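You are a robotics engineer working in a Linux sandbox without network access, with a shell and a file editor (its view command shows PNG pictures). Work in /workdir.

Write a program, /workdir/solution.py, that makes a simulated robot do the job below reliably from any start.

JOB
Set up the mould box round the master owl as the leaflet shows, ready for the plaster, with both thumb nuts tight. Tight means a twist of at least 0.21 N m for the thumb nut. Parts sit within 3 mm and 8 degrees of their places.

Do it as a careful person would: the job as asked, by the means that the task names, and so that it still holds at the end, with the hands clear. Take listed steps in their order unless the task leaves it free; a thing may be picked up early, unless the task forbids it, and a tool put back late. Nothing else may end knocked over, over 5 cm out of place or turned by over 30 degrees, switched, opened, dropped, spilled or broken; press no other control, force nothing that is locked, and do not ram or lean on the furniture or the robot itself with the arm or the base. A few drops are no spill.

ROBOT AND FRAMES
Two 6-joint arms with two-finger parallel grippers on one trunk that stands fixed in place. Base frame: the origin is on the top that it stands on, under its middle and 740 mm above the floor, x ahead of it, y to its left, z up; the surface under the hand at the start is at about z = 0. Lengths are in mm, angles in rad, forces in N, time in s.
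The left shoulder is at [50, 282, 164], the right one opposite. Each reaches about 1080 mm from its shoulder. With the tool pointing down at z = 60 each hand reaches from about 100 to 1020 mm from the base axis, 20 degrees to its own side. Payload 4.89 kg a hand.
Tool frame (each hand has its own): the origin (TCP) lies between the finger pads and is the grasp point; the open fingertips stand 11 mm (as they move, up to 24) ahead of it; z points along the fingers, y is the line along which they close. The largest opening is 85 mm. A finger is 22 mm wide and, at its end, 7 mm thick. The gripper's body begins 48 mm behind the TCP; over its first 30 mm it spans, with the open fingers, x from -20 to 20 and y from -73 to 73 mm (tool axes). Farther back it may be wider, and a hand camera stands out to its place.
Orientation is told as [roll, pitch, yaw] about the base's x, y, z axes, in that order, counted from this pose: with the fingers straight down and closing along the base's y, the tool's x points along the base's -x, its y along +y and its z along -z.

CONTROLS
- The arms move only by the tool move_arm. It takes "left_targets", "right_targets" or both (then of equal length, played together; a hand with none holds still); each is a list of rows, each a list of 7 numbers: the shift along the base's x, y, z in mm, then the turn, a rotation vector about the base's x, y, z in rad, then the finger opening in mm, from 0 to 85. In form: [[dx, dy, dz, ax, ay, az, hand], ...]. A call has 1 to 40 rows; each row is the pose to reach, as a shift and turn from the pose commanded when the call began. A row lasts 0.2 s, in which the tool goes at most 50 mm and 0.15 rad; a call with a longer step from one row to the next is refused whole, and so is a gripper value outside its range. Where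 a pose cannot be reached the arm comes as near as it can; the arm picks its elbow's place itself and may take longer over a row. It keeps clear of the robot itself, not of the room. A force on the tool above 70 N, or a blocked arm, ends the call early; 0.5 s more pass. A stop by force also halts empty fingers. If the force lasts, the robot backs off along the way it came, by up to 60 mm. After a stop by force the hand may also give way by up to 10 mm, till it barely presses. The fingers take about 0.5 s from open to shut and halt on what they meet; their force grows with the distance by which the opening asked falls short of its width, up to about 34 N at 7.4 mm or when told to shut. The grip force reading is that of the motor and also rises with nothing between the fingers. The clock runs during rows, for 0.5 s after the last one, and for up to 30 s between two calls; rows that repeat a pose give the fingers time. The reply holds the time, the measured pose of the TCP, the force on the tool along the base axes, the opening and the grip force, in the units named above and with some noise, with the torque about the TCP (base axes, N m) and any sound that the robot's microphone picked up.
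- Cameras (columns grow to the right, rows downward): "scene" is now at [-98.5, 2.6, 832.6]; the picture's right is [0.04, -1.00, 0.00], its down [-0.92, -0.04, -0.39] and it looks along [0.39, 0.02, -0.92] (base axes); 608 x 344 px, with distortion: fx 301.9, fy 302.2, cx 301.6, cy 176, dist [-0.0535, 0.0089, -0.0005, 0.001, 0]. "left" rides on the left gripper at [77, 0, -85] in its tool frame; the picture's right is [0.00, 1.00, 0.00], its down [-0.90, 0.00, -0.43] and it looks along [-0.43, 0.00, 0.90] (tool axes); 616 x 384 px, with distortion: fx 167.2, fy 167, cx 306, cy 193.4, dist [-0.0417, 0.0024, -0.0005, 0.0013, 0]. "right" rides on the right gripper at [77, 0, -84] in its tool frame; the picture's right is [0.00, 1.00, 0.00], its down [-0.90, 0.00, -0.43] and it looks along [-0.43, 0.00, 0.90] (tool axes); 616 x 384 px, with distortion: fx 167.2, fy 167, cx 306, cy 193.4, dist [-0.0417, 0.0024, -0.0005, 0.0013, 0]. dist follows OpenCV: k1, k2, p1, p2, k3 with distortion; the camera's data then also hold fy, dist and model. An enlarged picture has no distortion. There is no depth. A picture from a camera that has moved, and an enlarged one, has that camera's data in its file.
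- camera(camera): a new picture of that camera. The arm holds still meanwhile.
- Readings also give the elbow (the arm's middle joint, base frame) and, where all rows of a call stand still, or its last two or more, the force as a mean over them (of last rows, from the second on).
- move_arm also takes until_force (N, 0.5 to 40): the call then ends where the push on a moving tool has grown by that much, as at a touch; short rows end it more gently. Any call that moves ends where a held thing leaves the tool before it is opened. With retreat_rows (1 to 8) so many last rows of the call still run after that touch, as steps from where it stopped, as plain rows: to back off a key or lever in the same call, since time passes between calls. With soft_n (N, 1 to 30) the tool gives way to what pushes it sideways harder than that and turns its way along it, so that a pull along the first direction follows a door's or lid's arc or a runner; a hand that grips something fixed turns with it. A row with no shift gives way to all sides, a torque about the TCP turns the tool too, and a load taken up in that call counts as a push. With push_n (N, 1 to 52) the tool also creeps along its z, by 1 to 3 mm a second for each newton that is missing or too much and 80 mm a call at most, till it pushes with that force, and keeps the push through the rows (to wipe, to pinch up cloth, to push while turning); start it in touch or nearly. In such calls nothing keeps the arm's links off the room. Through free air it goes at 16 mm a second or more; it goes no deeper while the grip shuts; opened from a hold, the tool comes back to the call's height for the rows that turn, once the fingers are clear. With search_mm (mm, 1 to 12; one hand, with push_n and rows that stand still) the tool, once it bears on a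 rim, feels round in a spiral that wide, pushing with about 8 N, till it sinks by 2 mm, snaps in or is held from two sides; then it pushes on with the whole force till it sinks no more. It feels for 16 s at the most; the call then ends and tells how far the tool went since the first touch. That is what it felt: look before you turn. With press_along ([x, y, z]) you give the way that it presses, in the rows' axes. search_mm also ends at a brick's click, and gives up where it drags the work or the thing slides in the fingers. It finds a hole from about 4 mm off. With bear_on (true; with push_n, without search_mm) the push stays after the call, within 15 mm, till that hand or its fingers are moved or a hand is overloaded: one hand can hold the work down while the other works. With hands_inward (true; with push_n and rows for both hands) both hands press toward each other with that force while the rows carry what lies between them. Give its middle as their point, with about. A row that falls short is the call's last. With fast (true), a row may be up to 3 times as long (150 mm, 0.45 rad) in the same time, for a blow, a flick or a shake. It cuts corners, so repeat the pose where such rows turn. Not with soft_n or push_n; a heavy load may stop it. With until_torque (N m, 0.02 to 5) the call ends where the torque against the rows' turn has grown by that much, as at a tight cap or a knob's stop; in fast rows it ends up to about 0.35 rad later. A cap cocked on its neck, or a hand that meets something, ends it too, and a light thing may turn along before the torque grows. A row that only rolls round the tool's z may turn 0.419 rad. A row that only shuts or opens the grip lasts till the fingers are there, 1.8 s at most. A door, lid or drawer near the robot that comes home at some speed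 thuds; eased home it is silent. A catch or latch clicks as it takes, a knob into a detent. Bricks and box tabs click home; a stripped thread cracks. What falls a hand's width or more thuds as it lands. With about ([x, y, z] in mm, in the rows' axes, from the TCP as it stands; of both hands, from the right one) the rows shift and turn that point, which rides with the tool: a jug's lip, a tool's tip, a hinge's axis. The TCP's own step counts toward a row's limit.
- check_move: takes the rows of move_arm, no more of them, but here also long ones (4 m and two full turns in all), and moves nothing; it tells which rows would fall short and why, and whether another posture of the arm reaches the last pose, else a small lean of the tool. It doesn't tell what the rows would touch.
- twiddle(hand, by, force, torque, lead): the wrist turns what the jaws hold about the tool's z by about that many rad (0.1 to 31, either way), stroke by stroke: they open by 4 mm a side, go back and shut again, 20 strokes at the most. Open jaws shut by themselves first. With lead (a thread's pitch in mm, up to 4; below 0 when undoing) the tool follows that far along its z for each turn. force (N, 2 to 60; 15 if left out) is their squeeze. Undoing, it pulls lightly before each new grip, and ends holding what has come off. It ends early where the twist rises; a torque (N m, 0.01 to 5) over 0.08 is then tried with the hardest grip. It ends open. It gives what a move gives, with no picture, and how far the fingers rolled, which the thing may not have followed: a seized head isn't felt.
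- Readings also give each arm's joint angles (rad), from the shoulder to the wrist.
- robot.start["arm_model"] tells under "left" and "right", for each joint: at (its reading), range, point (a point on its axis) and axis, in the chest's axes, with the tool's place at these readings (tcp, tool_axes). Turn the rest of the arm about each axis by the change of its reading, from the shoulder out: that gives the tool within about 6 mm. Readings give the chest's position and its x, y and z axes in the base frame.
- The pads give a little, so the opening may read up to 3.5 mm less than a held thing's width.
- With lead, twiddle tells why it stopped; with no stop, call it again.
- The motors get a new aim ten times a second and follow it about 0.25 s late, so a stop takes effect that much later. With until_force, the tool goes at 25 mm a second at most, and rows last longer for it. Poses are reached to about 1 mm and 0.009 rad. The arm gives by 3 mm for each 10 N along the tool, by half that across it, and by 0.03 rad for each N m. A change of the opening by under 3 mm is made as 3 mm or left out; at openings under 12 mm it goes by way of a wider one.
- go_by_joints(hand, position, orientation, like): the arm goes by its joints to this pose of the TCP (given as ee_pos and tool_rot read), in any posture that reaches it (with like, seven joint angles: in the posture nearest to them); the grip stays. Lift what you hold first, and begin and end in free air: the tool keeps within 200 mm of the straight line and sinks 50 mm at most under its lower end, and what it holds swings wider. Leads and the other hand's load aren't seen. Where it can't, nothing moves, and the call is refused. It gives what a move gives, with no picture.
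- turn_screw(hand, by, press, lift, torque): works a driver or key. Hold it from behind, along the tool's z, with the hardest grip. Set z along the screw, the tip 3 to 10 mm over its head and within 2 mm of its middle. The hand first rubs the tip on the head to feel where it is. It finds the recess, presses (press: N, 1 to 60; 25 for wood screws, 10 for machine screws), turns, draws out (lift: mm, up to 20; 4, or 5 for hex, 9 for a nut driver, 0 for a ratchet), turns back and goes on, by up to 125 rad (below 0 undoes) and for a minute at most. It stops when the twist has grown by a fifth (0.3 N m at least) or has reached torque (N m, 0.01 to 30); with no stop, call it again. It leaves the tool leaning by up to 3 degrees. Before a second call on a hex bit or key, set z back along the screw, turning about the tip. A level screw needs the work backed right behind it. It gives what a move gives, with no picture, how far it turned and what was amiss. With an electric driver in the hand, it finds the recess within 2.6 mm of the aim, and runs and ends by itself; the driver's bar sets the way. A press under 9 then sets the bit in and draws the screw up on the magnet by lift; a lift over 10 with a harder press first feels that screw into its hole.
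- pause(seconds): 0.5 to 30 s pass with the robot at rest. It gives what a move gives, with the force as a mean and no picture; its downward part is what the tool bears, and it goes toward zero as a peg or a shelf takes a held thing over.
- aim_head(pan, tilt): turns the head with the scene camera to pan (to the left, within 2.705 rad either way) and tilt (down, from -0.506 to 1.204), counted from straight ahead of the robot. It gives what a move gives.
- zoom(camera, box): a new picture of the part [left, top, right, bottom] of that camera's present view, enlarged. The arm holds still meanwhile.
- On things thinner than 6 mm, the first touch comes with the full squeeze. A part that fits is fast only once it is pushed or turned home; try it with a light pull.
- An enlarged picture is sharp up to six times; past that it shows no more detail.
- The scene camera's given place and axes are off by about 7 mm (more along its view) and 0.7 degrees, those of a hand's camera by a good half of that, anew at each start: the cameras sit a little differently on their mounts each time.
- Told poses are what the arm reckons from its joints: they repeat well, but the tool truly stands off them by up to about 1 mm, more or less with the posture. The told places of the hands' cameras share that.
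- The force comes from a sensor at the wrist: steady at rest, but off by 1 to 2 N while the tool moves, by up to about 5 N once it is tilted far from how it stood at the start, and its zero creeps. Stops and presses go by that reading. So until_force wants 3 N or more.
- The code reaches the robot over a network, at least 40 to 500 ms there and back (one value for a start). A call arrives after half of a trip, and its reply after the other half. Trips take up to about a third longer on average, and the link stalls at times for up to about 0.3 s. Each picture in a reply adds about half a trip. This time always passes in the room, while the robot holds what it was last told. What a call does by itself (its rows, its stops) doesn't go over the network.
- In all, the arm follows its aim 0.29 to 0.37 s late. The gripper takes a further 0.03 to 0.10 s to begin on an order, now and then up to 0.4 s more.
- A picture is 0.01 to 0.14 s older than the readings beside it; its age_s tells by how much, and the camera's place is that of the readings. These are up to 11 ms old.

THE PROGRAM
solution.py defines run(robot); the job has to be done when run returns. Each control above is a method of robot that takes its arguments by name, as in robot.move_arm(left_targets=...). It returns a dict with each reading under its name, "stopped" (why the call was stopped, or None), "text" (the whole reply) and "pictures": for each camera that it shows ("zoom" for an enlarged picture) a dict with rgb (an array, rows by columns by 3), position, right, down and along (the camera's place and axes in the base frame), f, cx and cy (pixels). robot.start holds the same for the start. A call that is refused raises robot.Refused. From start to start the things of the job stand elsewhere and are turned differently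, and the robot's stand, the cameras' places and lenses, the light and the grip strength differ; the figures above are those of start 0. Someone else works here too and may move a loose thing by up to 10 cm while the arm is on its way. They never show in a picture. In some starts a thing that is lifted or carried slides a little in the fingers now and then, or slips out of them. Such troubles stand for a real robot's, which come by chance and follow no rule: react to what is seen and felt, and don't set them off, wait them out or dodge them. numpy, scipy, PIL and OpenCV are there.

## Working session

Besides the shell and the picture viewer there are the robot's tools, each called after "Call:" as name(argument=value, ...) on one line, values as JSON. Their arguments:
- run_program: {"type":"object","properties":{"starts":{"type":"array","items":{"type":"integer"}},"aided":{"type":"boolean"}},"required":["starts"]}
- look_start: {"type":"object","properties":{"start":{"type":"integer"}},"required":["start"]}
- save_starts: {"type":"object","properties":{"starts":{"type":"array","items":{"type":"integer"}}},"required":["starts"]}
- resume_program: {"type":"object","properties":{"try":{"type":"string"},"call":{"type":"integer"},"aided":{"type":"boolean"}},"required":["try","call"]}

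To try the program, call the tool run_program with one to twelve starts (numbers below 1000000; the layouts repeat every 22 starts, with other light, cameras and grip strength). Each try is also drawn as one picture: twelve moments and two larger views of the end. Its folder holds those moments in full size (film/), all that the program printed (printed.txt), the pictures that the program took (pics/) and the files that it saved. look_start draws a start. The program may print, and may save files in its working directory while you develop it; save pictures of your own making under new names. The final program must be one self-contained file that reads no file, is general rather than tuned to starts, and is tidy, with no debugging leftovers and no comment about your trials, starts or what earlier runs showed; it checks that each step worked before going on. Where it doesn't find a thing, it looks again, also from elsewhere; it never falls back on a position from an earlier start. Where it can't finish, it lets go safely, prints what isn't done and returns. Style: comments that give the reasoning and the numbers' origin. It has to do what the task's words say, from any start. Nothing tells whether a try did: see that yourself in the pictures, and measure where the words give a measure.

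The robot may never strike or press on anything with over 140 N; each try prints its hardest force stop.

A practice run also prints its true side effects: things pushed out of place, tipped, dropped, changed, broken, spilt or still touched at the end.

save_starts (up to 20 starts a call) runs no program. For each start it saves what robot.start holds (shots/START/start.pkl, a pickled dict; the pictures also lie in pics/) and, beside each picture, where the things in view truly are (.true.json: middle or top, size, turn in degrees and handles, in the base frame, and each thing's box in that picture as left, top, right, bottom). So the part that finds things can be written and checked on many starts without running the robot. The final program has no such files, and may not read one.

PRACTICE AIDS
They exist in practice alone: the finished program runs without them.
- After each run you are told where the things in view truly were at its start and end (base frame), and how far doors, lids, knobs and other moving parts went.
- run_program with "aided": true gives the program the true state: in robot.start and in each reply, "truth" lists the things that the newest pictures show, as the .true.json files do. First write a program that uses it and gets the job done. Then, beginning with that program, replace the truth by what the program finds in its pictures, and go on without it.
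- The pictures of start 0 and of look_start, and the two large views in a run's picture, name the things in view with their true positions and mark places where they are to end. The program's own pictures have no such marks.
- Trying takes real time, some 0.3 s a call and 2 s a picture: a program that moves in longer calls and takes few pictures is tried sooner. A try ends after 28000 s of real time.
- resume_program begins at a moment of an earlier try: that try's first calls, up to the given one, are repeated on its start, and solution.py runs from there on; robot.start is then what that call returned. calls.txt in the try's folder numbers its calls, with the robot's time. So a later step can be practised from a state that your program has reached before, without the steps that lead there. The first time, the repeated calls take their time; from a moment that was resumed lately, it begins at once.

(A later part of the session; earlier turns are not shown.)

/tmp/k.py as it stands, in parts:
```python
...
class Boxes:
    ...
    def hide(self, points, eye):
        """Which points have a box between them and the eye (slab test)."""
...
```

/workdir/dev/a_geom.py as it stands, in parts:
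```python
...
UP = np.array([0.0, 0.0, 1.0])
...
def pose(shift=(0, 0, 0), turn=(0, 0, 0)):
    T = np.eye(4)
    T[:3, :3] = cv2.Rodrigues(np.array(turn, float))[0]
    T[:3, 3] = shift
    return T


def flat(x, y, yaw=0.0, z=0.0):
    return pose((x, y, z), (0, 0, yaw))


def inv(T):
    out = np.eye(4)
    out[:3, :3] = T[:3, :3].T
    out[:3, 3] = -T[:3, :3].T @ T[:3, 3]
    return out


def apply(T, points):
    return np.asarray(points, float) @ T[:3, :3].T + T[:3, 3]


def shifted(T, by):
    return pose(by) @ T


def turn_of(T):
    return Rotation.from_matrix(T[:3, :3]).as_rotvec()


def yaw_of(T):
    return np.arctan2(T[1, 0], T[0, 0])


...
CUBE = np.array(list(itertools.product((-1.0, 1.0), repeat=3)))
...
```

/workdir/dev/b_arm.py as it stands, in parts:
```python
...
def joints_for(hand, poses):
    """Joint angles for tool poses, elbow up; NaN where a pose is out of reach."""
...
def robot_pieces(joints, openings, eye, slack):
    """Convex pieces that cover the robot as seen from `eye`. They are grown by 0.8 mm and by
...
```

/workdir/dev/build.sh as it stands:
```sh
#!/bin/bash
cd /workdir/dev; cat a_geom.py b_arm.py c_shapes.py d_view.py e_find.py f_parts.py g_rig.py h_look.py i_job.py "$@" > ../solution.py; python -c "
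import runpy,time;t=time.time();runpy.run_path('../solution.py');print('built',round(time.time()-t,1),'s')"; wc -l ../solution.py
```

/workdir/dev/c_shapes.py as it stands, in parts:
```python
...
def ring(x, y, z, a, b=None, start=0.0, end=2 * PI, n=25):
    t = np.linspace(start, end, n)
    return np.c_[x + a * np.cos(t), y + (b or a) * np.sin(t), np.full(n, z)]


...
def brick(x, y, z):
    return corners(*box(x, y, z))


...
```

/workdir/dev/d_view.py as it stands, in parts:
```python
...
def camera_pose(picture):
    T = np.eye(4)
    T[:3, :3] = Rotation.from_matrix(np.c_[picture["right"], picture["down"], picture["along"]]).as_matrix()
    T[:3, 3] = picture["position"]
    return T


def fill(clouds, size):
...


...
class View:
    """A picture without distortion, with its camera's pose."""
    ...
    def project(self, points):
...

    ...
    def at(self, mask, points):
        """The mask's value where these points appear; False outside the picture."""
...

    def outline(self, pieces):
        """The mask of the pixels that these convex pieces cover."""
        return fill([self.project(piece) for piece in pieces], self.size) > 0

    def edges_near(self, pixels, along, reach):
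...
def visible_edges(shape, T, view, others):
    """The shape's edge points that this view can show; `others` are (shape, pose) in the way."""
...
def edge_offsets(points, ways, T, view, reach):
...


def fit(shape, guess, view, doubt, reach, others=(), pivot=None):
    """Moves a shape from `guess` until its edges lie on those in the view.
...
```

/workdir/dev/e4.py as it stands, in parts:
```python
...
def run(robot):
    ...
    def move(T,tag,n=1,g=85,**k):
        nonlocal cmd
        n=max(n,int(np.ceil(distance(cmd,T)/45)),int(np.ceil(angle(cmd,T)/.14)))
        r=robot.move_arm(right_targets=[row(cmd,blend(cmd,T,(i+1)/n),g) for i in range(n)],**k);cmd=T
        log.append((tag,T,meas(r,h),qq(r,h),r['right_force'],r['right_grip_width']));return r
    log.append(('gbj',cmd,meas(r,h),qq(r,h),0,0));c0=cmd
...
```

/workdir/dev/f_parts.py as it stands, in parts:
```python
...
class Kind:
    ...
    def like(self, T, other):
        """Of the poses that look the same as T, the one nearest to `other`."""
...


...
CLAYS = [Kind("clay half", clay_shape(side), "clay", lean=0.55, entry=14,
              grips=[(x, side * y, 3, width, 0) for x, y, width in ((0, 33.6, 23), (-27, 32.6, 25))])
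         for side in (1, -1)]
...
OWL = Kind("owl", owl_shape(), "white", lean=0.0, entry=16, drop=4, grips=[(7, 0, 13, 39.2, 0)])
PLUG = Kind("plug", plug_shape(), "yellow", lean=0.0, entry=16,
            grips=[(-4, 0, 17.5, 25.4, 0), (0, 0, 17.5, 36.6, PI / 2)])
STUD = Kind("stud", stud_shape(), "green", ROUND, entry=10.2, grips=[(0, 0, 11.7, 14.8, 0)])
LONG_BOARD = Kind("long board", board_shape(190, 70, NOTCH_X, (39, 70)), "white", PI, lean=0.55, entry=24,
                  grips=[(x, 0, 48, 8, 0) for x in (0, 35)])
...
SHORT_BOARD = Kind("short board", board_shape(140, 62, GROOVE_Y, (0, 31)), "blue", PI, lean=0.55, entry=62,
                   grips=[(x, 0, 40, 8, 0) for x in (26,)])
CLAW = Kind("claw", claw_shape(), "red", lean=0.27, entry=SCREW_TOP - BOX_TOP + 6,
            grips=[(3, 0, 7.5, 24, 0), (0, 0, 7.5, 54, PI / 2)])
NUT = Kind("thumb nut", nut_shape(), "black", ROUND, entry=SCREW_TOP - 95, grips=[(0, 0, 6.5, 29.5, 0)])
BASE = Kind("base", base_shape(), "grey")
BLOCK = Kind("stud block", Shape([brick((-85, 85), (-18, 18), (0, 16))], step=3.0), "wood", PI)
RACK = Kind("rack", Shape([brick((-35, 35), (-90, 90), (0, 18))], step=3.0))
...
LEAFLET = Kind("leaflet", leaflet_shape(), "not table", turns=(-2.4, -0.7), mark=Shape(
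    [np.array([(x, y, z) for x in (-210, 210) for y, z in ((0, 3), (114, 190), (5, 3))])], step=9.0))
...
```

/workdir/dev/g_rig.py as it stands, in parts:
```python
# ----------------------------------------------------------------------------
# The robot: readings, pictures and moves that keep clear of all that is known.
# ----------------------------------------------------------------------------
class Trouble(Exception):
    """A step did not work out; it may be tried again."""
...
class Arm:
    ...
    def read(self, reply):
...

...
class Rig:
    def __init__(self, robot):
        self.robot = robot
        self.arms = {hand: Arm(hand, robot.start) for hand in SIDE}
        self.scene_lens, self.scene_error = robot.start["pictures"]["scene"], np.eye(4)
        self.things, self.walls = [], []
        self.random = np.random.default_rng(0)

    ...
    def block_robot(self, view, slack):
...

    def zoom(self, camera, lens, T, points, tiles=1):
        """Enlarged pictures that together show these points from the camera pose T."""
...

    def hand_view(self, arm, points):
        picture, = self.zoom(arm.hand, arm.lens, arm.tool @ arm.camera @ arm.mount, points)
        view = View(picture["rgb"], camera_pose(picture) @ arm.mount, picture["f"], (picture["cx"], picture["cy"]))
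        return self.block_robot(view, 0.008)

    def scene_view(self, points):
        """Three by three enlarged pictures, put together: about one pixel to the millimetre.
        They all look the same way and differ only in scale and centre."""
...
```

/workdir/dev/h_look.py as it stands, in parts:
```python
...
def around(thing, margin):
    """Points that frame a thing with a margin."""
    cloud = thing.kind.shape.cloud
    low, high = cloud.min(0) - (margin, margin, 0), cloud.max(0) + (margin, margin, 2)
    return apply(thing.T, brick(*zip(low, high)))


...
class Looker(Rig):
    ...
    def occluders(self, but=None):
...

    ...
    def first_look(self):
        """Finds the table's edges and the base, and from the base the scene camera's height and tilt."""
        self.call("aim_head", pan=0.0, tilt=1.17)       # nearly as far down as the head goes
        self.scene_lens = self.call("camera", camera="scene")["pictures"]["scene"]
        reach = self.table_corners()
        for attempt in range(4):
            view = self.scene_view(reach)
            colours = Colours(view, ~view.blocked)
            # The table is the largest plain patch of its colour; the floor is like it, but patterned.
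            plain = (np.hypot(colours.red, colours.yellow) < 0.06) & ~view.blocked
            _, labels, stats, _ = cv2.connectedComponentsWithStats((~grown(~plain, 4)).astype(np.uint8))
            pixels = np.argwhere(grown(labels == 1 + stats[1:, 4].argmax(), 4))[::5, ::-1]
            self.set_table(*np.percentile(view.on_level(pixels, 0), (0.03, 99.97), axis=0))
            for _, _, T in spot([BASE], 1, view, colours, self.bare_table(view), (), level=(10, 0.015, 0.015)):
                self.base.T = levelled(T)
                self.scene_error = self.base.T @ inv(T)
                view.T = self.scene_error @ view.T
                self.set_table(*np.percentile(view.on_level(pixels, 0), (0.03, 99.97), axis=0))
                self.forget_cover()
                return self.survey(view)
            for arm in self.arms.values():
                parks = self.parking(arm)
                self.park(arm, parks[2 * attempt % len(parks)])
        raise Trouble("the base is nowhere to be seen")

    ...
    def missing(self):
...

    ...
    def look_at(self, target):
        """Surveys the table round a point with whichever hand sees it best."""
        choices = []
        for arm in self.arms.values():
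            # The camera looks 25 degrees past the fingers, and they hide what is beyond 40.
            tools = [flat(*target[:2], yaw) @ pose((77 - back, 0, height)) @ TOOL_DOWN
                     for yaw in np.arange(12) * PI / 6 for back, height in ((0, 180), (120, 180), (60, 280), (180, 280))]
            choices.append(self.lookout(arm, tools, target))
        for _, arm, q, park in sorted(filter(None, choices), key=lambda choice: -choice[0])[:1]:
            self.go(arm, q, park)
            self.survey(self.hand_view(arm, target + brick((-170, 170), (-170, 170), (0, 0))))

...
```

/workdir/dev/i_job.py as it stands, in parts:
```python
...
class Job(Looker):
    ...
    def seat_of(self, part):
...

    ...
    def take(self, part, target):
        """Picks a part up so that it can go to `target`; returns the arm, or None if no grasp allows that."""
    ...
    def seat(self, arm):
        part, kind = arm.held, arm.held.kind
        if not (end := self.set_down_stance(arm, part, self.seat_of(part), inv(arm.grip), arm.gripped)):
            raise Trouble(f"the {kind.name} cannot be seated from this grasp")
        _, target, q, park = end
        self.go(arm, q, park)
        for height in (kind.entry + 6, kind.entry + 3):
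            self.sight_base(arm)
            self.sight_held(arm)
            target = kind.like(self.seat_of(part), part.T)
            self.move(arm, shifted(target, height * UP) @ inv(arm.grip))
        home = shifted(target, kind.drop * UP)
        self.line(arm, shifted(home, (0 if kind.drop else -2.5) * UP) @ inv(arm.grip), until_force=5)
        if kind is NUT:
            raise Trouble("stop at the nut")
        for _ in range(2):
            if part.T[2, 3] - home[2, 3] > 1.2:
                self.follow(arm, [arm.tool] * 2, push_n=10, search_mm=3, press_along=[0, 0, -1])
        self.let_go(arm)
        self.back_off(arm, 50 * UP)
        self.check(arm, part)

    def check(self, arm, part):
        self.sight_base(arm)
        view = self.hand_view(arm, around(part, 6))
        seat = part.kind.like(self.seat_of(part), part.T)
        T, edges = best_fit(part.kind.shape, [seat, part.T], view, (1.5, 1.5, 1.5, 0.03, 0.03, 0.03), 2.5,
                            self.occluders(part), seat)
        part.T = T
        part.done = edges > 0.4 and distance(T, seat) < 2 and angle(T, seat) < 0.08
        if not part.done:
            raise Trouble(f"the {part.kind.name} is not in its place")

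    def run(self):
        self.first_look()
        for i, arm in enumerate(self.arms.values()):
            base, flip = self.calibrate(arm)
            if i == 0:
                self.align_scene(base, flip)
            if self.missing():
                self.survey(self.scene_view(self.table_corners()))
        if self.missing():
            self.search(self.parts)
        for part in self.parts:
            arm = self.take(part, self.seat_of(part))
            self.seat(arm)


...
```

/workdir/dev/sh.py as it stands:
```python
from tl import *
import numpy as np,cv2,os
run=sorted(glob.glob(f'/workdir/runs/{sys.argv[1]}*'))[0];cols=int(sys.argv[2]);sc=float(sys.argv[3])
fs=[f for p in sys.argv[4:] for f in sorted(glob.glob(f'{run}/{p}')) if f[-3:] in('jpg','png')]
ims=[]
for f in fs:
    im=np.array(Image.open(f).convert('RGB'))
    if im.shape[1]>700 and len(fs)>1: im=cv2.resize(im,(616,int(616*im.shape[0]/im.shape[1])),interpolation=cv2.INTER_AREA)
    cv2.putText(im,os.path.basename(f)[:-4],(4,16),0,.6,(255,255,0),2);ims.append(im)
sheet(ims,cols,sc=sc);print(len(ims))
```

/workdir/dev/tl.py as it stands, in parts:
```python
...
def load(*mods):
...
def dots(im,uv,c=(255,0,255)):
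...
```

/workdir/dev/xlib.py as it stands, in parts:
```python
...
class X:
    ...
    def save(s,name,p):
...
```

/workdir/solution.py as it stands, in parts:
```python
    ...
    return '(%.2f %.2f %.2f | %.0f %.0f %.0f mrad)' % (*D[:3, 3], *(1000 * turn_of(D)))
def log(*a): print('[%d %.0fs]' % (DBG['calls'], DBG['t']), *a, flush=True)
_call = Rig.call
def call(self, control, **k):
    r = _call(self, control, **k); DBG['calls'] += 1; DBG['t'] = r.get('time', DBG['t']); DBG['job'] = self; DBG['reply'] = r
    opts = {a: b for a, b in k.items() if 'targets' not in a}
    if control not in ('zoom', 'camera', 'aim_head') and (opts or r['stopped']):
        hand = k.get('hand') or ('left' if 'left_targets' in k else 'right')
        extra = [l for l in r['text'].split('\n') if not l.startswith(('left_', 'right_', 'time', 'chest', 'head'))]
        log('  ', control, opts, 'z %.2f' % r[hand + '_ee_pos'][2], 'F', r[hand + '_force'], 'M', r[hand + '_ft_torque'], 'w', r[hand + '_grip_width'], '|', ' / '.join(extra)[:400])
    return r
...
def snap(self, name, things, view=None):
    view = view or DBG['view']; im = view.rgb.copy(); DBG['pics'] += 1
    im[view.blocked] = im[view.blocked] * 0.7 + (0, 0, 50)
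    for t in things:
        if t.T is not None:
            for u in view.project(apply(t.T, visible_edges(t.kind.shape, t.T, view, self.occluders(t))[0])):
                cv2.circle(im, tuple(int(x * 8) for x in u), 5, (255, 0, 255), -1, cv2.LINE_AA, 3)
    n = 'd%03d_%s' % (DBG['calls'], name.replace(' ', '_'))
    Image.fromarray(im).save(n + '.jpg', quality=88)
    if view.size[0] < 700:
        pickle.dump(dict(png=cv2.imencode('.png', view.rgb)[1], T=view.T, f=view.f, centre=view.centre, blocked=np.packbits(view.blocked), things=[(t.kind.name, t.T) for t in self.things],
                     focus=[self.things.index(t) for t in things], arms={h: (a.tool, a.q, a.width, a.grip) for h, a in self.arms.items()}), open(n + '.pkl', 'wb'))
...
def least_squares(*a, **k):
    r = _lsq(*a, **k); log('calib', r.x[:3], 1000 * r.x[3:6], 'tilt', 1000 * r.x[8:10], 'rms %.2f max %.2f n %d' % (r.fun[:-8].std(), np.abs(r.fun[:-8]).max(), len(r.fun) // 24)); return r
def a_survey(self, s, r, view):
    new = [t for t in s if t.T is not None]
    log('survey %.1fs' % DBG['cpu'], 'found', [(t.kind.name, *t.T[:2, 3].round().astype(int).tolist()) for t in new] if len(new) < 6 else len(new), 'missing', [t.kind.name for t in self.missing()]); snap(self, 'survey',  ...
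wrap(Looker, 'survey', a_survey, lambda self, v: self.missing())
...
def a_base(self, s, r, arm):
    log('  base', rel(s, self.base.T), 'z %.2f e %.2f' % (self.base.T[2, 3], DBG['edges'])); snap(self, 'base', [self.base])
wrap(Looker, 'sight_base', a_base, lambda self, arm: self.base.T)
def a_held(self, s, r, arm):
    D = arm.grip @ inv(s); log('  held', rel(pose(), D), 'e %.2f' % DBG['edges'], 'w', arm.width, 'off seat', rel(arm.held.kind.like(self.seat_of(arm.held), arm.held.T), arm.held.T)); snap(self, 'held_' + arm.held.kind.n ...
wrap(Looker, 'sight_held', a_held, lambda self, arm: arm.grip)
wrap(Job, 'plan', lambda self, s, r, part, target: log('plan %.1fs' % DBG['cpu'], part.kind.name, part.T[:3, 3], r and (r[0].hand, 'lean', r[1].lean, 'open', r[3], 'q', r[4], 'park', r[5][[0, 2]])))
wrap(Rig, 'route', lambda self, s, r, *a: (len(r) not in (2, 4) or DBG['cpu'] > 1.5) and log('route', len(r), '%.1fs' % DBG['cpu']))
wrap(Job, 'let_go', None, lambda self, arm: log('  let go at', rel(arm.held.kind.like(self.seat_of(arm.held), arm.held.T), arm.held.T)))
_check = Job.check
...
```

```bash
cd /workdir; ls runs/008_start0 runs/008_start0/pics | head -120; cat runs/008_start0/printed.txt; ls start0 start0/pics; ls
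```

```text
runs/008_start0:
calls.txt
d011_survey.jpg
d033_survey.jpg
d053_survey.jpg
d055_sight_clay_half.jpg
d055_sight_clay_half.pkl
film
film.png
pics
printed.txt
solution.py

runs/008_start0/pics:
000_left.json
000_left.png
000_right.json
000_right.png
000_scene.json
000_scene.png
002_scene.json
002_scene.png
003_zoom.json
003_zoom.png
004_zoom.json
004_zoom.png
005_zoom.json
005_zoom.png
006_zoom.json
006_zoom.png
007_zoom.json
007_zoom.png
008_zoom.json
008_zoom.png
009_zoom.json
009_zoom.png
010_zoom.json
010_zoom.png
011_zoom.json
011_zoom.png
015_zoom.json
015_zoom.png
018_zoom.json
018_zoom.png
020_zoom.json
020_zoom.png
024_zoom.json
024_zoom.png
028_zoom.json
028_zoom.png
029_zoom.json
029_zoom.png
030_zoom.json
030_zoom.png
031_zoom.json
031_zoom.png
032_zoom.json
032_zoom.png
033_zoom.json
033_zoom.png
034_zoom.json
034_zoom.png
035_zoom.json
035_zoom.png
037_zoom.json
037_zoom.png
038_zoom.json
038_zoom.png
042_zoom.json
042_zoom.png
044_zoom.json
044_zoom.png
047_zoom.json
047_zoom.png
049_zoom.json
049_zoom.png
052_zoom.json
052_zoom.png
053_zoom.json
053_zoom.png
054_zoom.json
054_zoom.png
055_zoom.json
055_zoom.png
056_zoom.json
056_zoom.png
057_zoom.json
057_zoom.png
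058_zoom.json
058_zoom.png
059_zoom.json
059_zoom.png
060_zoom.json
060_zoom.png
061_zoom.json
061_zoom.png
063_zoom.json
063_zoom.png
071_zoom.json
071_zoom.png
[11 1s] survey 2.1s found 18 missing ['claw']
[24 37s] calib [ 1.53  2.52 -6.9 ] [-3.31 -0.72  6.36] tilt [ 0.89 -0.45] rms 0.15 max 0.30 n 4
[24 37s] table [ -74.15 -553.12  747.7   647.87] base [303.41  74.86] -94.1
[33 37s] survey 0.4s found [] missing ['claw']
[44 62s] calib [ 0.09 -0.32 -5.06] [-9.73 -4.57 -2.07] tilt [ 0.08 -0.32] rms 0.15 max 0.38 n 3
[53 62s] survey 0.5s found [('claw', 114, -291)] missing []
[53 62s] plan 0.2s clay half [ 264.93 -185.2     0.  ] ('right', 'lean', 0.0, 'open', 39, 'q', array([ 0.37, -0.25,  2.47,  2.22,  1.57, -1.22]), 'park', array([-0.45,  1.6 ]))
[55 66s] sight clay half (0.43 -2.90 0.00 | -0 0 3 mrad) q 0.90
[55 66s] plan 0.2s clay half [ 262.03 -185.68    0.  ] ('right', 'lean', 0.0, 'open', 39, 'q', array([ 0.37, -0.26,  2.47,  2.21,  1.57, -1.22]), 'park', array([-0.45,  1.6 ]))
[57 72s]    move_arm {'until_force': 5} z 27.70 F [-0.1, 0.4, -0.2] M [-0.05, -0.02, 0.0] w 39.3 | right joints allow a turn about the tool's z of: [4.189, -1.745]
[61 78s] TROUBLE the base is not where it was
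Traceback (most recent call last):
  File "solution.py", line 1596, in run
    try: _run(robot)
         ~~~~^^^^^^^
  File "solution.py", line 1514, in run
    Job(robot).run()
    ~~~~~~~~~~~~~~^^
  File "solution.py", line 1510, in run
    self.seat(arm)
    ~~~~~~~~~^^^^^
  File "solution.py", line 1472, in seat
    self.sight_base(arm)
    ~~~~~~~~~~~~~~~^^^^^
  File "solution.py", line 1539, in g
    t = time.process_time(); r = f(self, *a, **k); DBG['cpu'] = time.process_time() - t
                                 ~^^^^^^^^^^^^^^^
  File "solution.py", line 1337, in sight_base
    raise Trouble("the base is not where it was")
<run_path>.Trouble: the base is not where it was

start0:
pics

start0/pics:
000_left.json
000_left.png
000_right.json
000_right.png
000_scene.json
000_scene.png
dev
pics
runs
shots
solution.py
start0
```

View /workdir/start0/pics/000_scene.png

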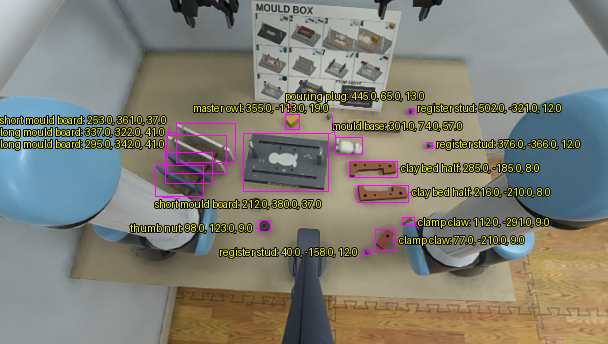

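```bash
cd /workdir; tail -15 runs/008_start0/calls.txt | cut -c1-250; cat runs/008_start0/pics/071_zoom.json; cd dev; python sh.py 008 2 1.3 'd055*' 'pics/071*'
```

```text
47 62.8 s zoom
48 62.9 s zoom
49 63.1 s zoom
50 63.2 s zoom
51 63.4 s zoom
52 63.5 s zoom
53 63.7 s zoom
54 66.5 s move_arm
55 66.6 s zoom
56 68.2 s move_arm
57 71.9 s move_arm
58 73.3 s move_arm
59 74.6 s move_arm
60 78.2 s move_arm
61 78.3 s zoom
{"position": [330.1, -3.8, 173.6], "right": [-0.9974, 0.0714, -0.0011], "down": [0.0639, 0.9, 0.4312], "along": [0.0318, 0.4301, -0.9023], "f": 148.1, "cx": 282.6, "cy": 204.2, "age_s": 0.099}2
```

View /tmp/a.png

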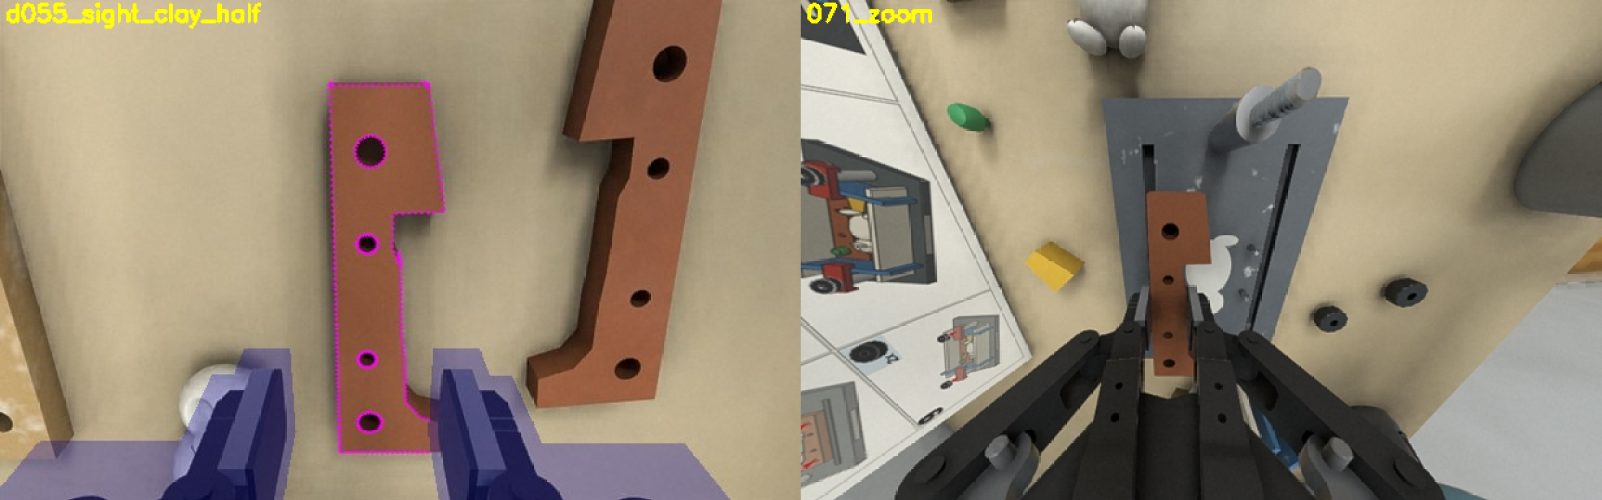

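```bash
cd /workdir/dev; cat > t1.py <<'E'
from tl import *
import json
load('a_geom','b_arm','c_shapes','d_view','e_find','f_parts')
R='/workdir/runs/008_start0/'
d=pickle.load(open(R+'d055_sight_clay_half.pkl','rb'))
j=json.load(open(R+'pics/071_zoom.json')); rgb=np.array(Image.open(R+'pics/071_zoom.png').convert('RGB'))
mount=pose((0.09,-0.32,-5.06),np.array((-9.73,-4.57,-2.07))/1000)
cam=inv(d['arms']['right'][0])@d['T']
T=camera_pose(j)@mount; tool=T@inv(cam)
v=View(rgb,T,j['f'],(j['cx'],j['cy']))
q={'right':joints_for('right',tool)[0],'left':d['arms']['left'][1]}
v.blocked=v.outline(robot_pieces(q,{'right':21,'left':85},v.eye,0.008))
base=d['things'][1][1]
clay=shifted(base@flat(0,0,0,22),UP*39)
others=[(CLAYS[0].shape,clay)]
im=rgb.copy(); im[v.blocked]=im[v.blocked]*.7+(0,0,60)
im=cv2.resize(im,None,fx=2.5,fy=2.5)
P,_=visible_edges(BASE.shape,base,v,others); dots(im,(v.project(apply(base,P))+.5)*2.5-.5)
T2,e=fit(BASE.shape,base,v,(3, 3, 0.7, 0.002, 0.002, 0.02), 2.5,others); print(e,inv(base)@T2,v.faintest_edge)
P,W=visible_edges(BASE.shape,T2,v,others)
px,ac,off,found=edge_offsets(P,W,T2,v,2.2); ok=found&(abs(off)<1.2)
dots(im,(px[ok]+.5)*2.5-.5,(0,255,0)); dots(im,(px[~ok]+.5)*2.5-.5,(255,0,0))
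Image.fromarray(im).save('/tmp/a.png')
E
python t1.py
```

```text
0.0 [[ 1.00000000e+00 -3.52295137e-18  0.00000000e+00  0.00000000e+00]
 [-3.52295137e-18  1.00000000e+00  0.00000000e+00  0.00000000e+00]
 [ 0.00000000e+00  0.00000000e+00  1.00000000e+00  0.00000000e+00]
 [ 0.00000000e+00  0.00000000e+00  0.00000000e+00  1.00000000e+00]] 5.0Traceback (most recent call last):
  File "/workdir/dev/t1.py", line 21, in <module>
    px,ac,off,found=edge_offsets(P,W,T2,v,2.2); ok=found&(abs(off)<1.2)
                    ~~~~~~~~~~~~^^^^^^^^^^^^^^
  File "d_view", line 101, in edge_offsets
  File "d_view", line 73, in edges_near
  File "d_view", line 73, in <genexpr>
cv2.error: OpenCV(4.12.0) /io/opencv/modules/imgproc/src/imgwarp.cpp:1703: error: (-215:Assertion failed) !_map1.empty() in function 'remap'
```

View /tmp/a.png

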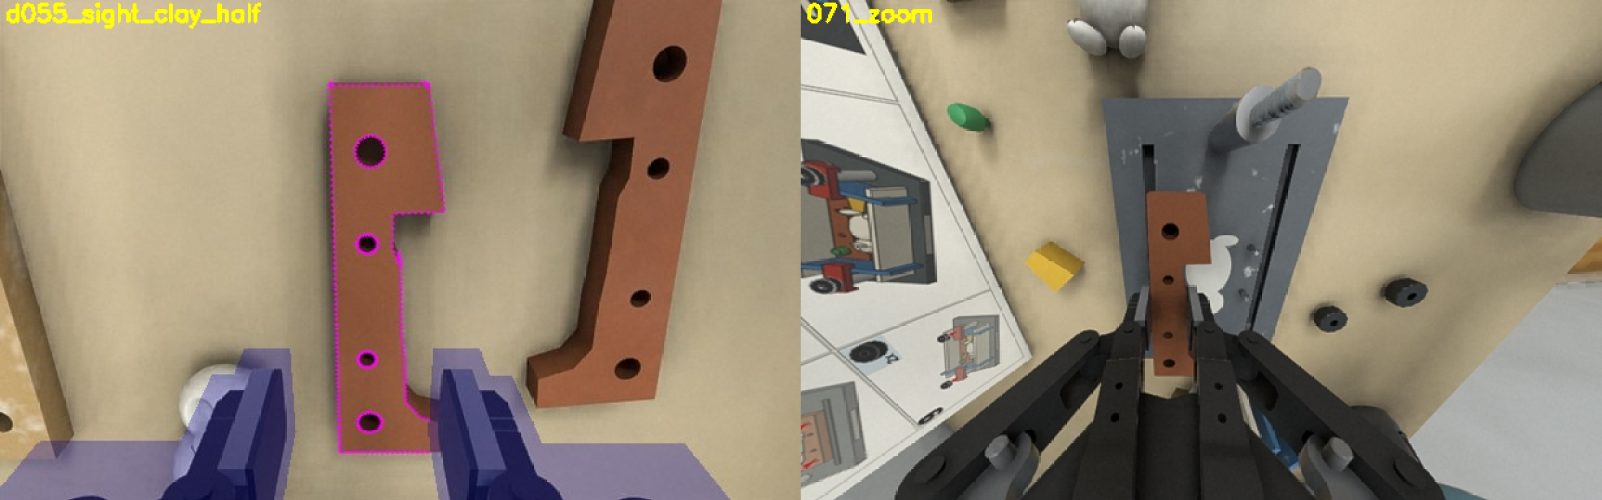

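```bash
cd /workdir/dev; python - <<'E'
s=open('d_view.py').read()
s=s.replace('''        return fill([self.project(piece) for piece in pieces], self.size) > 0
''','''        clouds = []
        for piece in pieces:
            depth = apply(inv(self.T), piece)[:, 2:] - 10       # what is nearer than 10 mm is cut off
            ahead = depth[:, 0] > 0
            a, b = depth[ahead, None], depth[~ahead]
            cuts = (piece[~ahead] * a - piece[ahead, None] * b) / (a - b)
            if ahead.any():
                clouds.append(self.project(np.vstack([piece[ahead], cuts.reshape(-1, 3)])))
        return fill(clouds, self.size) > 0
''')
open('d_view.py','w').write(s)
E
python t1.py
```

```text
0.9523809523809523 [[ 9.99999849e-01 -4.45500377e-04 -3.22791546e-04  8.05787237e-01]
 [ 4.44928533e-04  9.99998336e-01 -1.76947108e-03 -2.53990850e+00]
 [ 3.23579309e-04  1.76932720e-03  9.99998382e-01  2.47811879e-01]
 [ 0.00000000e+00  0.00000000e+00  0.00000000e+00  1.00000000e+00]] 5.0
```

View /tmp/a.png

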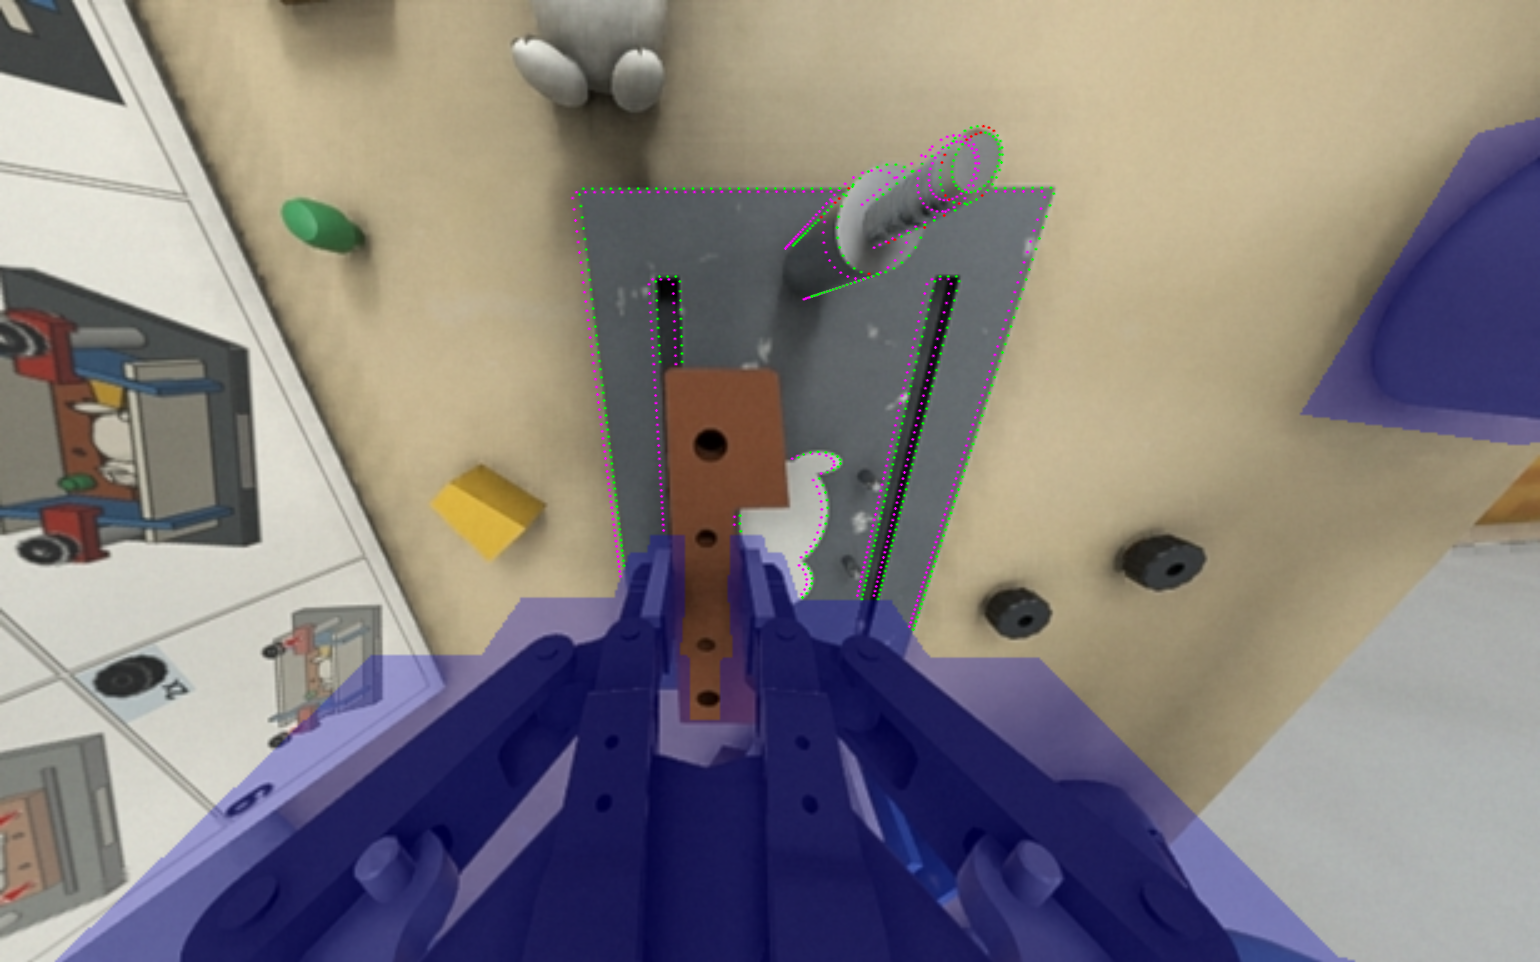

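```bash
cd /workdir/dev; python - <<'E'
s=open('g_rig.py').read()
s=s.replace('''    def hand_view(self, arm, points):
        picture, = self.zoom(arm.hand, arm.lens, arm.tool @ arm.camera @ arm.mount, points)
''','''    def hand_view(self, arm, points):
        """An enlarged picture of those of the points that the gripper does not hide."""
        camera = arm.tool @ arm.camera @ arm.mount
        whole = self.block_robot(View(arm.lens["rgb"], camera, arm.lens["f"], (arm.lens["cx"], arm.lens["cy"])), 0.004)
        shown = whole.at(~whole.blocked, points)
        picture, = self.zoom(arm.hand, arm.lens, camera, points[shown] if shown.any() else points)
''')
s=s.replace('''        return self.block_robot(view, 0.008)''','''        return self.block_robot(view, 0.004)''')
open('g_rig.py','w').write(s)
s=open('h_look.py').read()
s=s.replace('''    cloud = thing.kind.shape.cloud
    low, high = cloud.min(0) - (margin, margin, 0), cloud.max(0) + (margin, margin, 2)
    return apply(thing.T, brick(*zip(low, high)))
''','''    return (apply(thing.T, thing.kind.shape.points[::5])[:, None] + CUBE * (margin, margin, 1)).reshape(-1, 3)
''')
s=s.replace('''target + brick((-170, 170), (-170, 170), (0, 0))))''','''ring(*target, 190)))''')
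open('h_look.py','w').write(s)
s=open('i_job.py').read()
s=s.replace('''    def run(self):
        self.first_look()''','''    def prepare(self):
        self.first_look()''')
s=s.replace('''        for part in self.parts:
            arm = self.take(part, self.seat_of(part))
            self.seat(arm)
''','''
    def run(self):
        self.prepare()
        for part in self.parts:
            if not part.done:
                self.seat(self.take(part, self.seat_of(part)))
''')
open('i_job.py','w').write(s)
E
cat > z_debug.py <<'E'

# ---- development only ----
import pickle, time, traceback, os
from PIL import Image
np.set_printoptions(precision=2, suppress=True, linewidth=170)
DBG = dict(n=0, calls=0, t=0.0, job=None, pics=0, edges=0, cpu=0)
def rel(A, B):
    D = inv(A) @ B
    return '(%.2f %.2f %.2f | %.0f %.0f %.0f)' % (*D[:3, 3], *(1000 * turn_of(D)))
def log(*a):
    with open('log.txt', 'a') as f: print('[%d %.0fs]' % (DBG['calls'], DBG['t']), *a, file=f)
def say(*a): log(*a); print('[%d]' % DBG['calls'], *a, flush=True)
_call = Rig.call
def call(self, control, **k):
    try: r = _call(self, control, **k)
    finally: DBG['calls'] += 1
    DBG['t'] = r.get('time', DBG['t']); DBG['job'] = self; DBG['reply'] = r
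    opts = {a: b for a, b in k.items() if 'targets' not in a}
    if control not in ('zoom', 'camera', 'aim_head'):
        hand = k.get('hand') or ('left' if 'left_targets' in k else 'right')
        extra = [l for l in r['text'].split('\n') if not l.startswith(('left_', 'right_', 'time', 'chest', 'head')) and 'joints allow' not in l and l.strip()]
        if opts or r['stopped'] or extra:
            log('    ', control, opts, 'z %.2f' % r[hand + '_ee_pos'][2], 'F', r[hand + '_force'], 'M', r[hand + '_ft_torque'], 'w', r[hand + '_grip_width'], '|', ' / '.join(extra)[:400])
    return r
Rig.call = call
def wrap(cls, name, after=None, before=None):
    f = getattr(cls, name, None)
    if f is None: return
    def g(self, *a, **k):
        s = before(self, *a, **k) if before else None
        t = time.process_time(); r = None
        try:
            r = f(self, *a, **k); return r
        finally:
            DBG['cpu'] = time.process_time() - t
            if after:
                try: after(self, s, r, *a, **k)
                except Exception as e: log('debug hook', name, repr(e))
    setattr(cls, name, g)
def snap(self, name, things, view=None):
    view = view or DBG['view']; im = view.rgb.copy(); DBG['pics'] += 1
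    im[view.blocked] = im[view.blocked] * 0.8 + (0, 0, 40)
    for t in things:
        if t.T is not None:
            for u in view.project(apply(t.T, visible_edges(t.kind.shape, t.T, view, self.occluders(t))[0])):
                cv2.circle(im, tuple(int(x * 8) for x in u), 5, (255, 0, 255), -1, cv2.LINE_AA, 3)
    n = 'd%03d_%s' % (DBG['calls'], name.replace(' ', '_'))
    Image.fromarray(im).save(n + '.jpg', quality=85)
    if view.size[0] < 700:
        pickle.dump(dict(png=cv2.imencode('.jpg', view.rgb[..., ::-1], [cv2.IMWRITE_JPEG_QUALITY, 97])[1], T=view.T, f=view.f, centre=view.centre, blocked=np.packbits(view.blocked), things=[(t.kind.name, t.T) for t in self.things], before=DBG.get('before'),
                     focus=[self.things.index(t) for t in things], arms={h: (a.tool, a.q, a.width, a.grip) for h, a in self.arms.items()}), open(n + '.pkl', 'wb'))
def keep(self, s, r, *a, **k): DBG['view'] = r; DBG['before'] = [t.T for t in self.things]
wrap(Rig, 'hand_view', keep); wrap(Rig, 'scene_view', keep)
_best_fit = best_fit
def best_fit(*a, **k):
    r = _best_fit(*a, **k); DBG['edges'] = r[1]; return r
_spot = spot
def spot(*a, **k):
    r = _spot(*a, **k); DBG['edges'] = r[0][0] if r else 0; return r
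_lsq = least_squares
def least_squares(*a, **k):
    r = _lsq(*a, **k); log('calib', r.x[:3], 1000 * r.x[3:6], 'tilt', 1000 * r.x[8:10], 'rms %.2f max %.2f n %d' % (r.fun[:-8].std(), np.abs(r.fun[:-8]).max(), len(r.fun) // 24)); return r
def a_survey(self, s, r, view):
    new = [t for t in s if t.T is not None]
    log('survey %.1fs' % DBG['cpu'], 'found', [(t.kind.name, *t.T[:2, 3].round().astype(int).tolist()) for t in new] if len(new) < 6 else len(new), 'missing', [t.kind.name for t in self.missing()]); snap(self, 'survey', new)
wrap(Looker, 'survey', a_survey, lambda self, v: self.missing())
wrap(Looker, 'look_at', None, lambda self, t: log('look_at', t))
wrap(Looker, 'align_scene', lambda self, s, r, *a: log('table', self.table.ravel(), 'base', self.base.T[:2, 3], np.degrees(yaw_of(self.base.T)).round(1)))
def a_sight(self, s, r, arm, t):
    log('  sight', t.kind.name, 'LOST' if t.T is None else rel(s, t.T), 'q %.2f' % DBG['edges']); snap(self, 'sight_' + t.kind.name, [t])
wrap(Looker, 'sight', a_sight, lambda self, arm, t: t.T)
def a_base(self, s, r, arm, *a):
    log('  base', rel(s, self.base.T), 'z %.2f e %.2f' % (self.base.T[2, 3], DBG['edges'])); snap(self, 'base', [self.base] + [p for p in self.parts if p.done])
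wrap(Looker, 'sight_base', a_base, lambda self, arm, *a: self.base.T)
def off_seat(self, part): return rel(part.kind.like(self.seat_of(part), part.T), part.T)
def a_held(self, s, r, arm, *a):
    D = arm.grip @ inv(s[0]); log('  held', rel(pose(), D), 'e %.2f' % DBG['edges'], 'w', arm.width, 'off seat', off_seat(self, s[1])); snap(self, 'held_' + s[1].kind.name, [s[1]])
wrap(Looker, 'sight_held', a_held, lambda self, arm, *a: (arm.grip, arm.held))
wrap(Job, 'plan', lambda self, s, r, part, target: log('plan %.1fs' % DBG['cpu'], self.parts.index(part), part.kind.name, part.T[:3, 3].round(), r and (r[0].hand, 'lean', r[1].lean, 'open', r[3], 'park', r[5][[0, 2]].tolist())))
wrap(Rig, 'route', lambda self, s, r, *a: (r is None or len(r) not in (2, 4) or DBG['cpu'] > 1.5) and log('route', r and len(r), '%.1fs' % DBG['cpu']))
wrap(Job, 'let_go', None, lambda self, arm, *a: log('  let go at', off_seat(self, arm.held)))
def a_check(self, s, r, arm, part):
    log('CHECK', self.parts.index(part), part.kind.name, part.done, part.T is not None and off_seat(self, part), 'e %.2f' % DBG['edges']); snap(self, 'check_' + part.kind.name, [part])
wrap(Job, 'check', a_check)
_T = Trouble.__init__
def _init(self, *a): _T(self, *a); say('TROUBLE', *a)
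Trouble.__init__ = _init
KINDS = [*CLAYS, OWL, PLUG, STUD, LONG_BOARD, SHORT_BOARD, CLAW, NUT, BASE, BLOCK, RACK, LEAFLET]
def save_state(self, part, *a):
    if any(arm.held for arm in self.arms.values()): return
    plain = lambda o, skip: {k: v for k, v in vars(o).items() if k not in skip}
    pickle.dump(dict(calls=DBG['calls'], job=plain(self, ('robot', 'arms', 'things', 'parts', 'leaflet', 'base', 'rack', 'block')), arms={h: plain(a, ()) for h, a in self.arms.items()},
                     things=[plain(t, ('kind', 'hosts', 'seat')) for t in self.things]), open('state_%03d.pkl' % DBG['calls'], 'wb'))
wrap(Job, 'take', None, save_state)
RESUME = None
def resume():
    S = pickle.load(open(RESUME, 'rb')); DBG['calls'] = S['calls']
    def prepare(self):
        vars(self).update(S['job'])
        for h, a in self.arms.items(): vars(a).update(S['arms'][h])
        for t, v in zip(self.things, S['things']): vars(t).update(v)
    Job.prepare = prepare
    return S
_run = run
def run(robot):
    if RESUME:
        S = resume(); robot.start['pictures'] = dict(scene=S['job']['scene_lens'], **{h: a['lens'] for h, a in S['arms'].items()})
    try: _run(robot)
    except Exception: say(traceback.format_exc()[-900:])
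    say('END %.0f s' % DBG['t'], ''.join('x' if p.done else '.' for p in DBG['job'].parts))
E
cat > res.sh <<'E'
#!/bin/bash
# res.sh RUN CALL [extra files]: build a debug program that resumes from a saved state
f=$(ls /workdir/runs/$1*/state_$(printf %03d $2).pkl); echo "RESUME = '$f'" > /tmp/res.py; shift; shift; /workdir/dev/build.sh z_debug.py /tmp/res.py "$@"; echo $f
E
chmod +x res.sh; ./build.sh z_debug.py
```

```text
built 1.2 s
1637 ../solution.py
```

Call:
run_program(starts=[0], aided=true)

```text
start 0: the program ran to its end; ended at 135 s after 97 calls; force stops 0; side effects: none; picture: runs/009_start0/film.png
truly, at the start (base frame, mm): mould base middle [301.0, 74.0, 57.0], turned -94.0 degrees; long mould board middle [295.0, 342.0, 41.0], turned -115.0 degrees; short mould board middle [212.0, 380.0, 37.0], turned -115.0 degrees; long mould board middle [337.0, 322.0, 41.0], turned -115.0 degrees; short mould board middle [253.0, 361.0, 37.0], turned -115.0 degrees; clay bed half middle [216.0, -210.0, 8.0], turned -83.0 degrees; clay bed half middle [285.0, -185.0, 8.0], turned -89.0 degrees; master owl middle [355.0, -113.0, 19.0], turned 82.0 degrees; pouring plug middle [445.0, 65.0, 13.0], turned 127.0 degrees; register stud middle [40.0, -158.0, 12.0], turned -24.0 degrees; register stud middle [502.0, -321.0, 12.0], turned -68.0 degrees; register stud middle [376.0, -366.0, 12.0], turned 93.0 degrees; register stud middle [467.0, -50.0, 12.0], turned -55.0 degrees; clamp claw middle [112.0, -291.0, 9.0], turned 42.0 degrees; clamp claw middle [77.0, -210.0, 9.0], turned -37.0 degrees; thumb nut middle [98.0, 123.0, 9.0], turned -179.0 degrees
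truly, at the end (base frame, mm): mould base middle [301.0, 74.0, 57.0], turned -94.0 degrees; long mould board middle [295.0, 342.0, 41.0], turned -115.0 degrees; short mould board middle [212.0, 380.0, 37.0], turned -115.0 degrees; long mould board middle [337.0, 322.0, 41.0], turned -115.0 degrees; short mould board middle [253.0, 361.0, 37.0], turned -115.0 degrees; clay bed half middle [279.0, 76.0, 30.0], turned -94.0 degrees; clay bed half middle [324.0, 72.0, 30.0], turned -94.0 degrees; master owl middle [353.0, -113.0, 19.0], turned 80.0 degrees; pouring plug middle [445.0, 65.0, 13.0], turned 127.0 degrees; register stud middle [40.0, -158.0, 12.0], turned -24.0 degrees; register stud middle [502.0, -321.0, 12.0], turned -68.0 degrees; register stud middle [376.0, -366.0, 12.0], turned 93.0 degrees; register stud middle [467.0, -50.0, 12.0], turned -55.0 degrees; clamp claw middle [112.0, -291.0, 9.0], turned 42.0 degrees; clamp claw middle [77.0, -210.0, 9.0], turned -37.0 degrees; thumb nut middle [98.0, 123.0, 9.0], turned -179.0 degrees
[97] TROUBLE the right arm did not get there: stopped in row 3 (right hand): the held thing left the tool; the commanded pose is now the measured one
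[97] e(part, self.seat_of(part)))
              ~~~~~~~~~^^^^^^^^^^^^^^^^^^^^^^^^^^
  File "solution.py", line 1560, in g
    r = f(self, *a, **k); return r
  File "solution.py", line 1463, in take
    self.back_off(arm)
    ~~~~~~~~~~~~~^^^^^
  File "solution.py", line 1467, in back_off
    self.move(arm, shifted(arm.tool, -HOVER * arm.tool[:3, 2] if way is None else way))
    ~~~~~~~~~^^^^^^^^^^^^^^^^^^^^^^^^^^^^^^^^^^^^^^^^^^^^^^^^^^^^^^^^^^^^^^^^^^^^^^^^^^
  File "solution.py", line 1056, in move
    self.arrive(arm, goal, self.line(arm, goal, **options))
    ~~~~~~~~~~~^^^^^^^^^^^^^^^^^^^^^^^^^^^^^^^^^^^^^^^^^^^^
  File "solution.py", line 1052, in arrive
    raise Trouble(f"the {arm.hand} arm did not get there: {reply['stopped']}")
<run_path>.Trouble: the right arm did not get there: stopped in row 3 (right hand): the held thing left the tool; the commanded pose is now the measured one

[97] END 134 s xx..............
```

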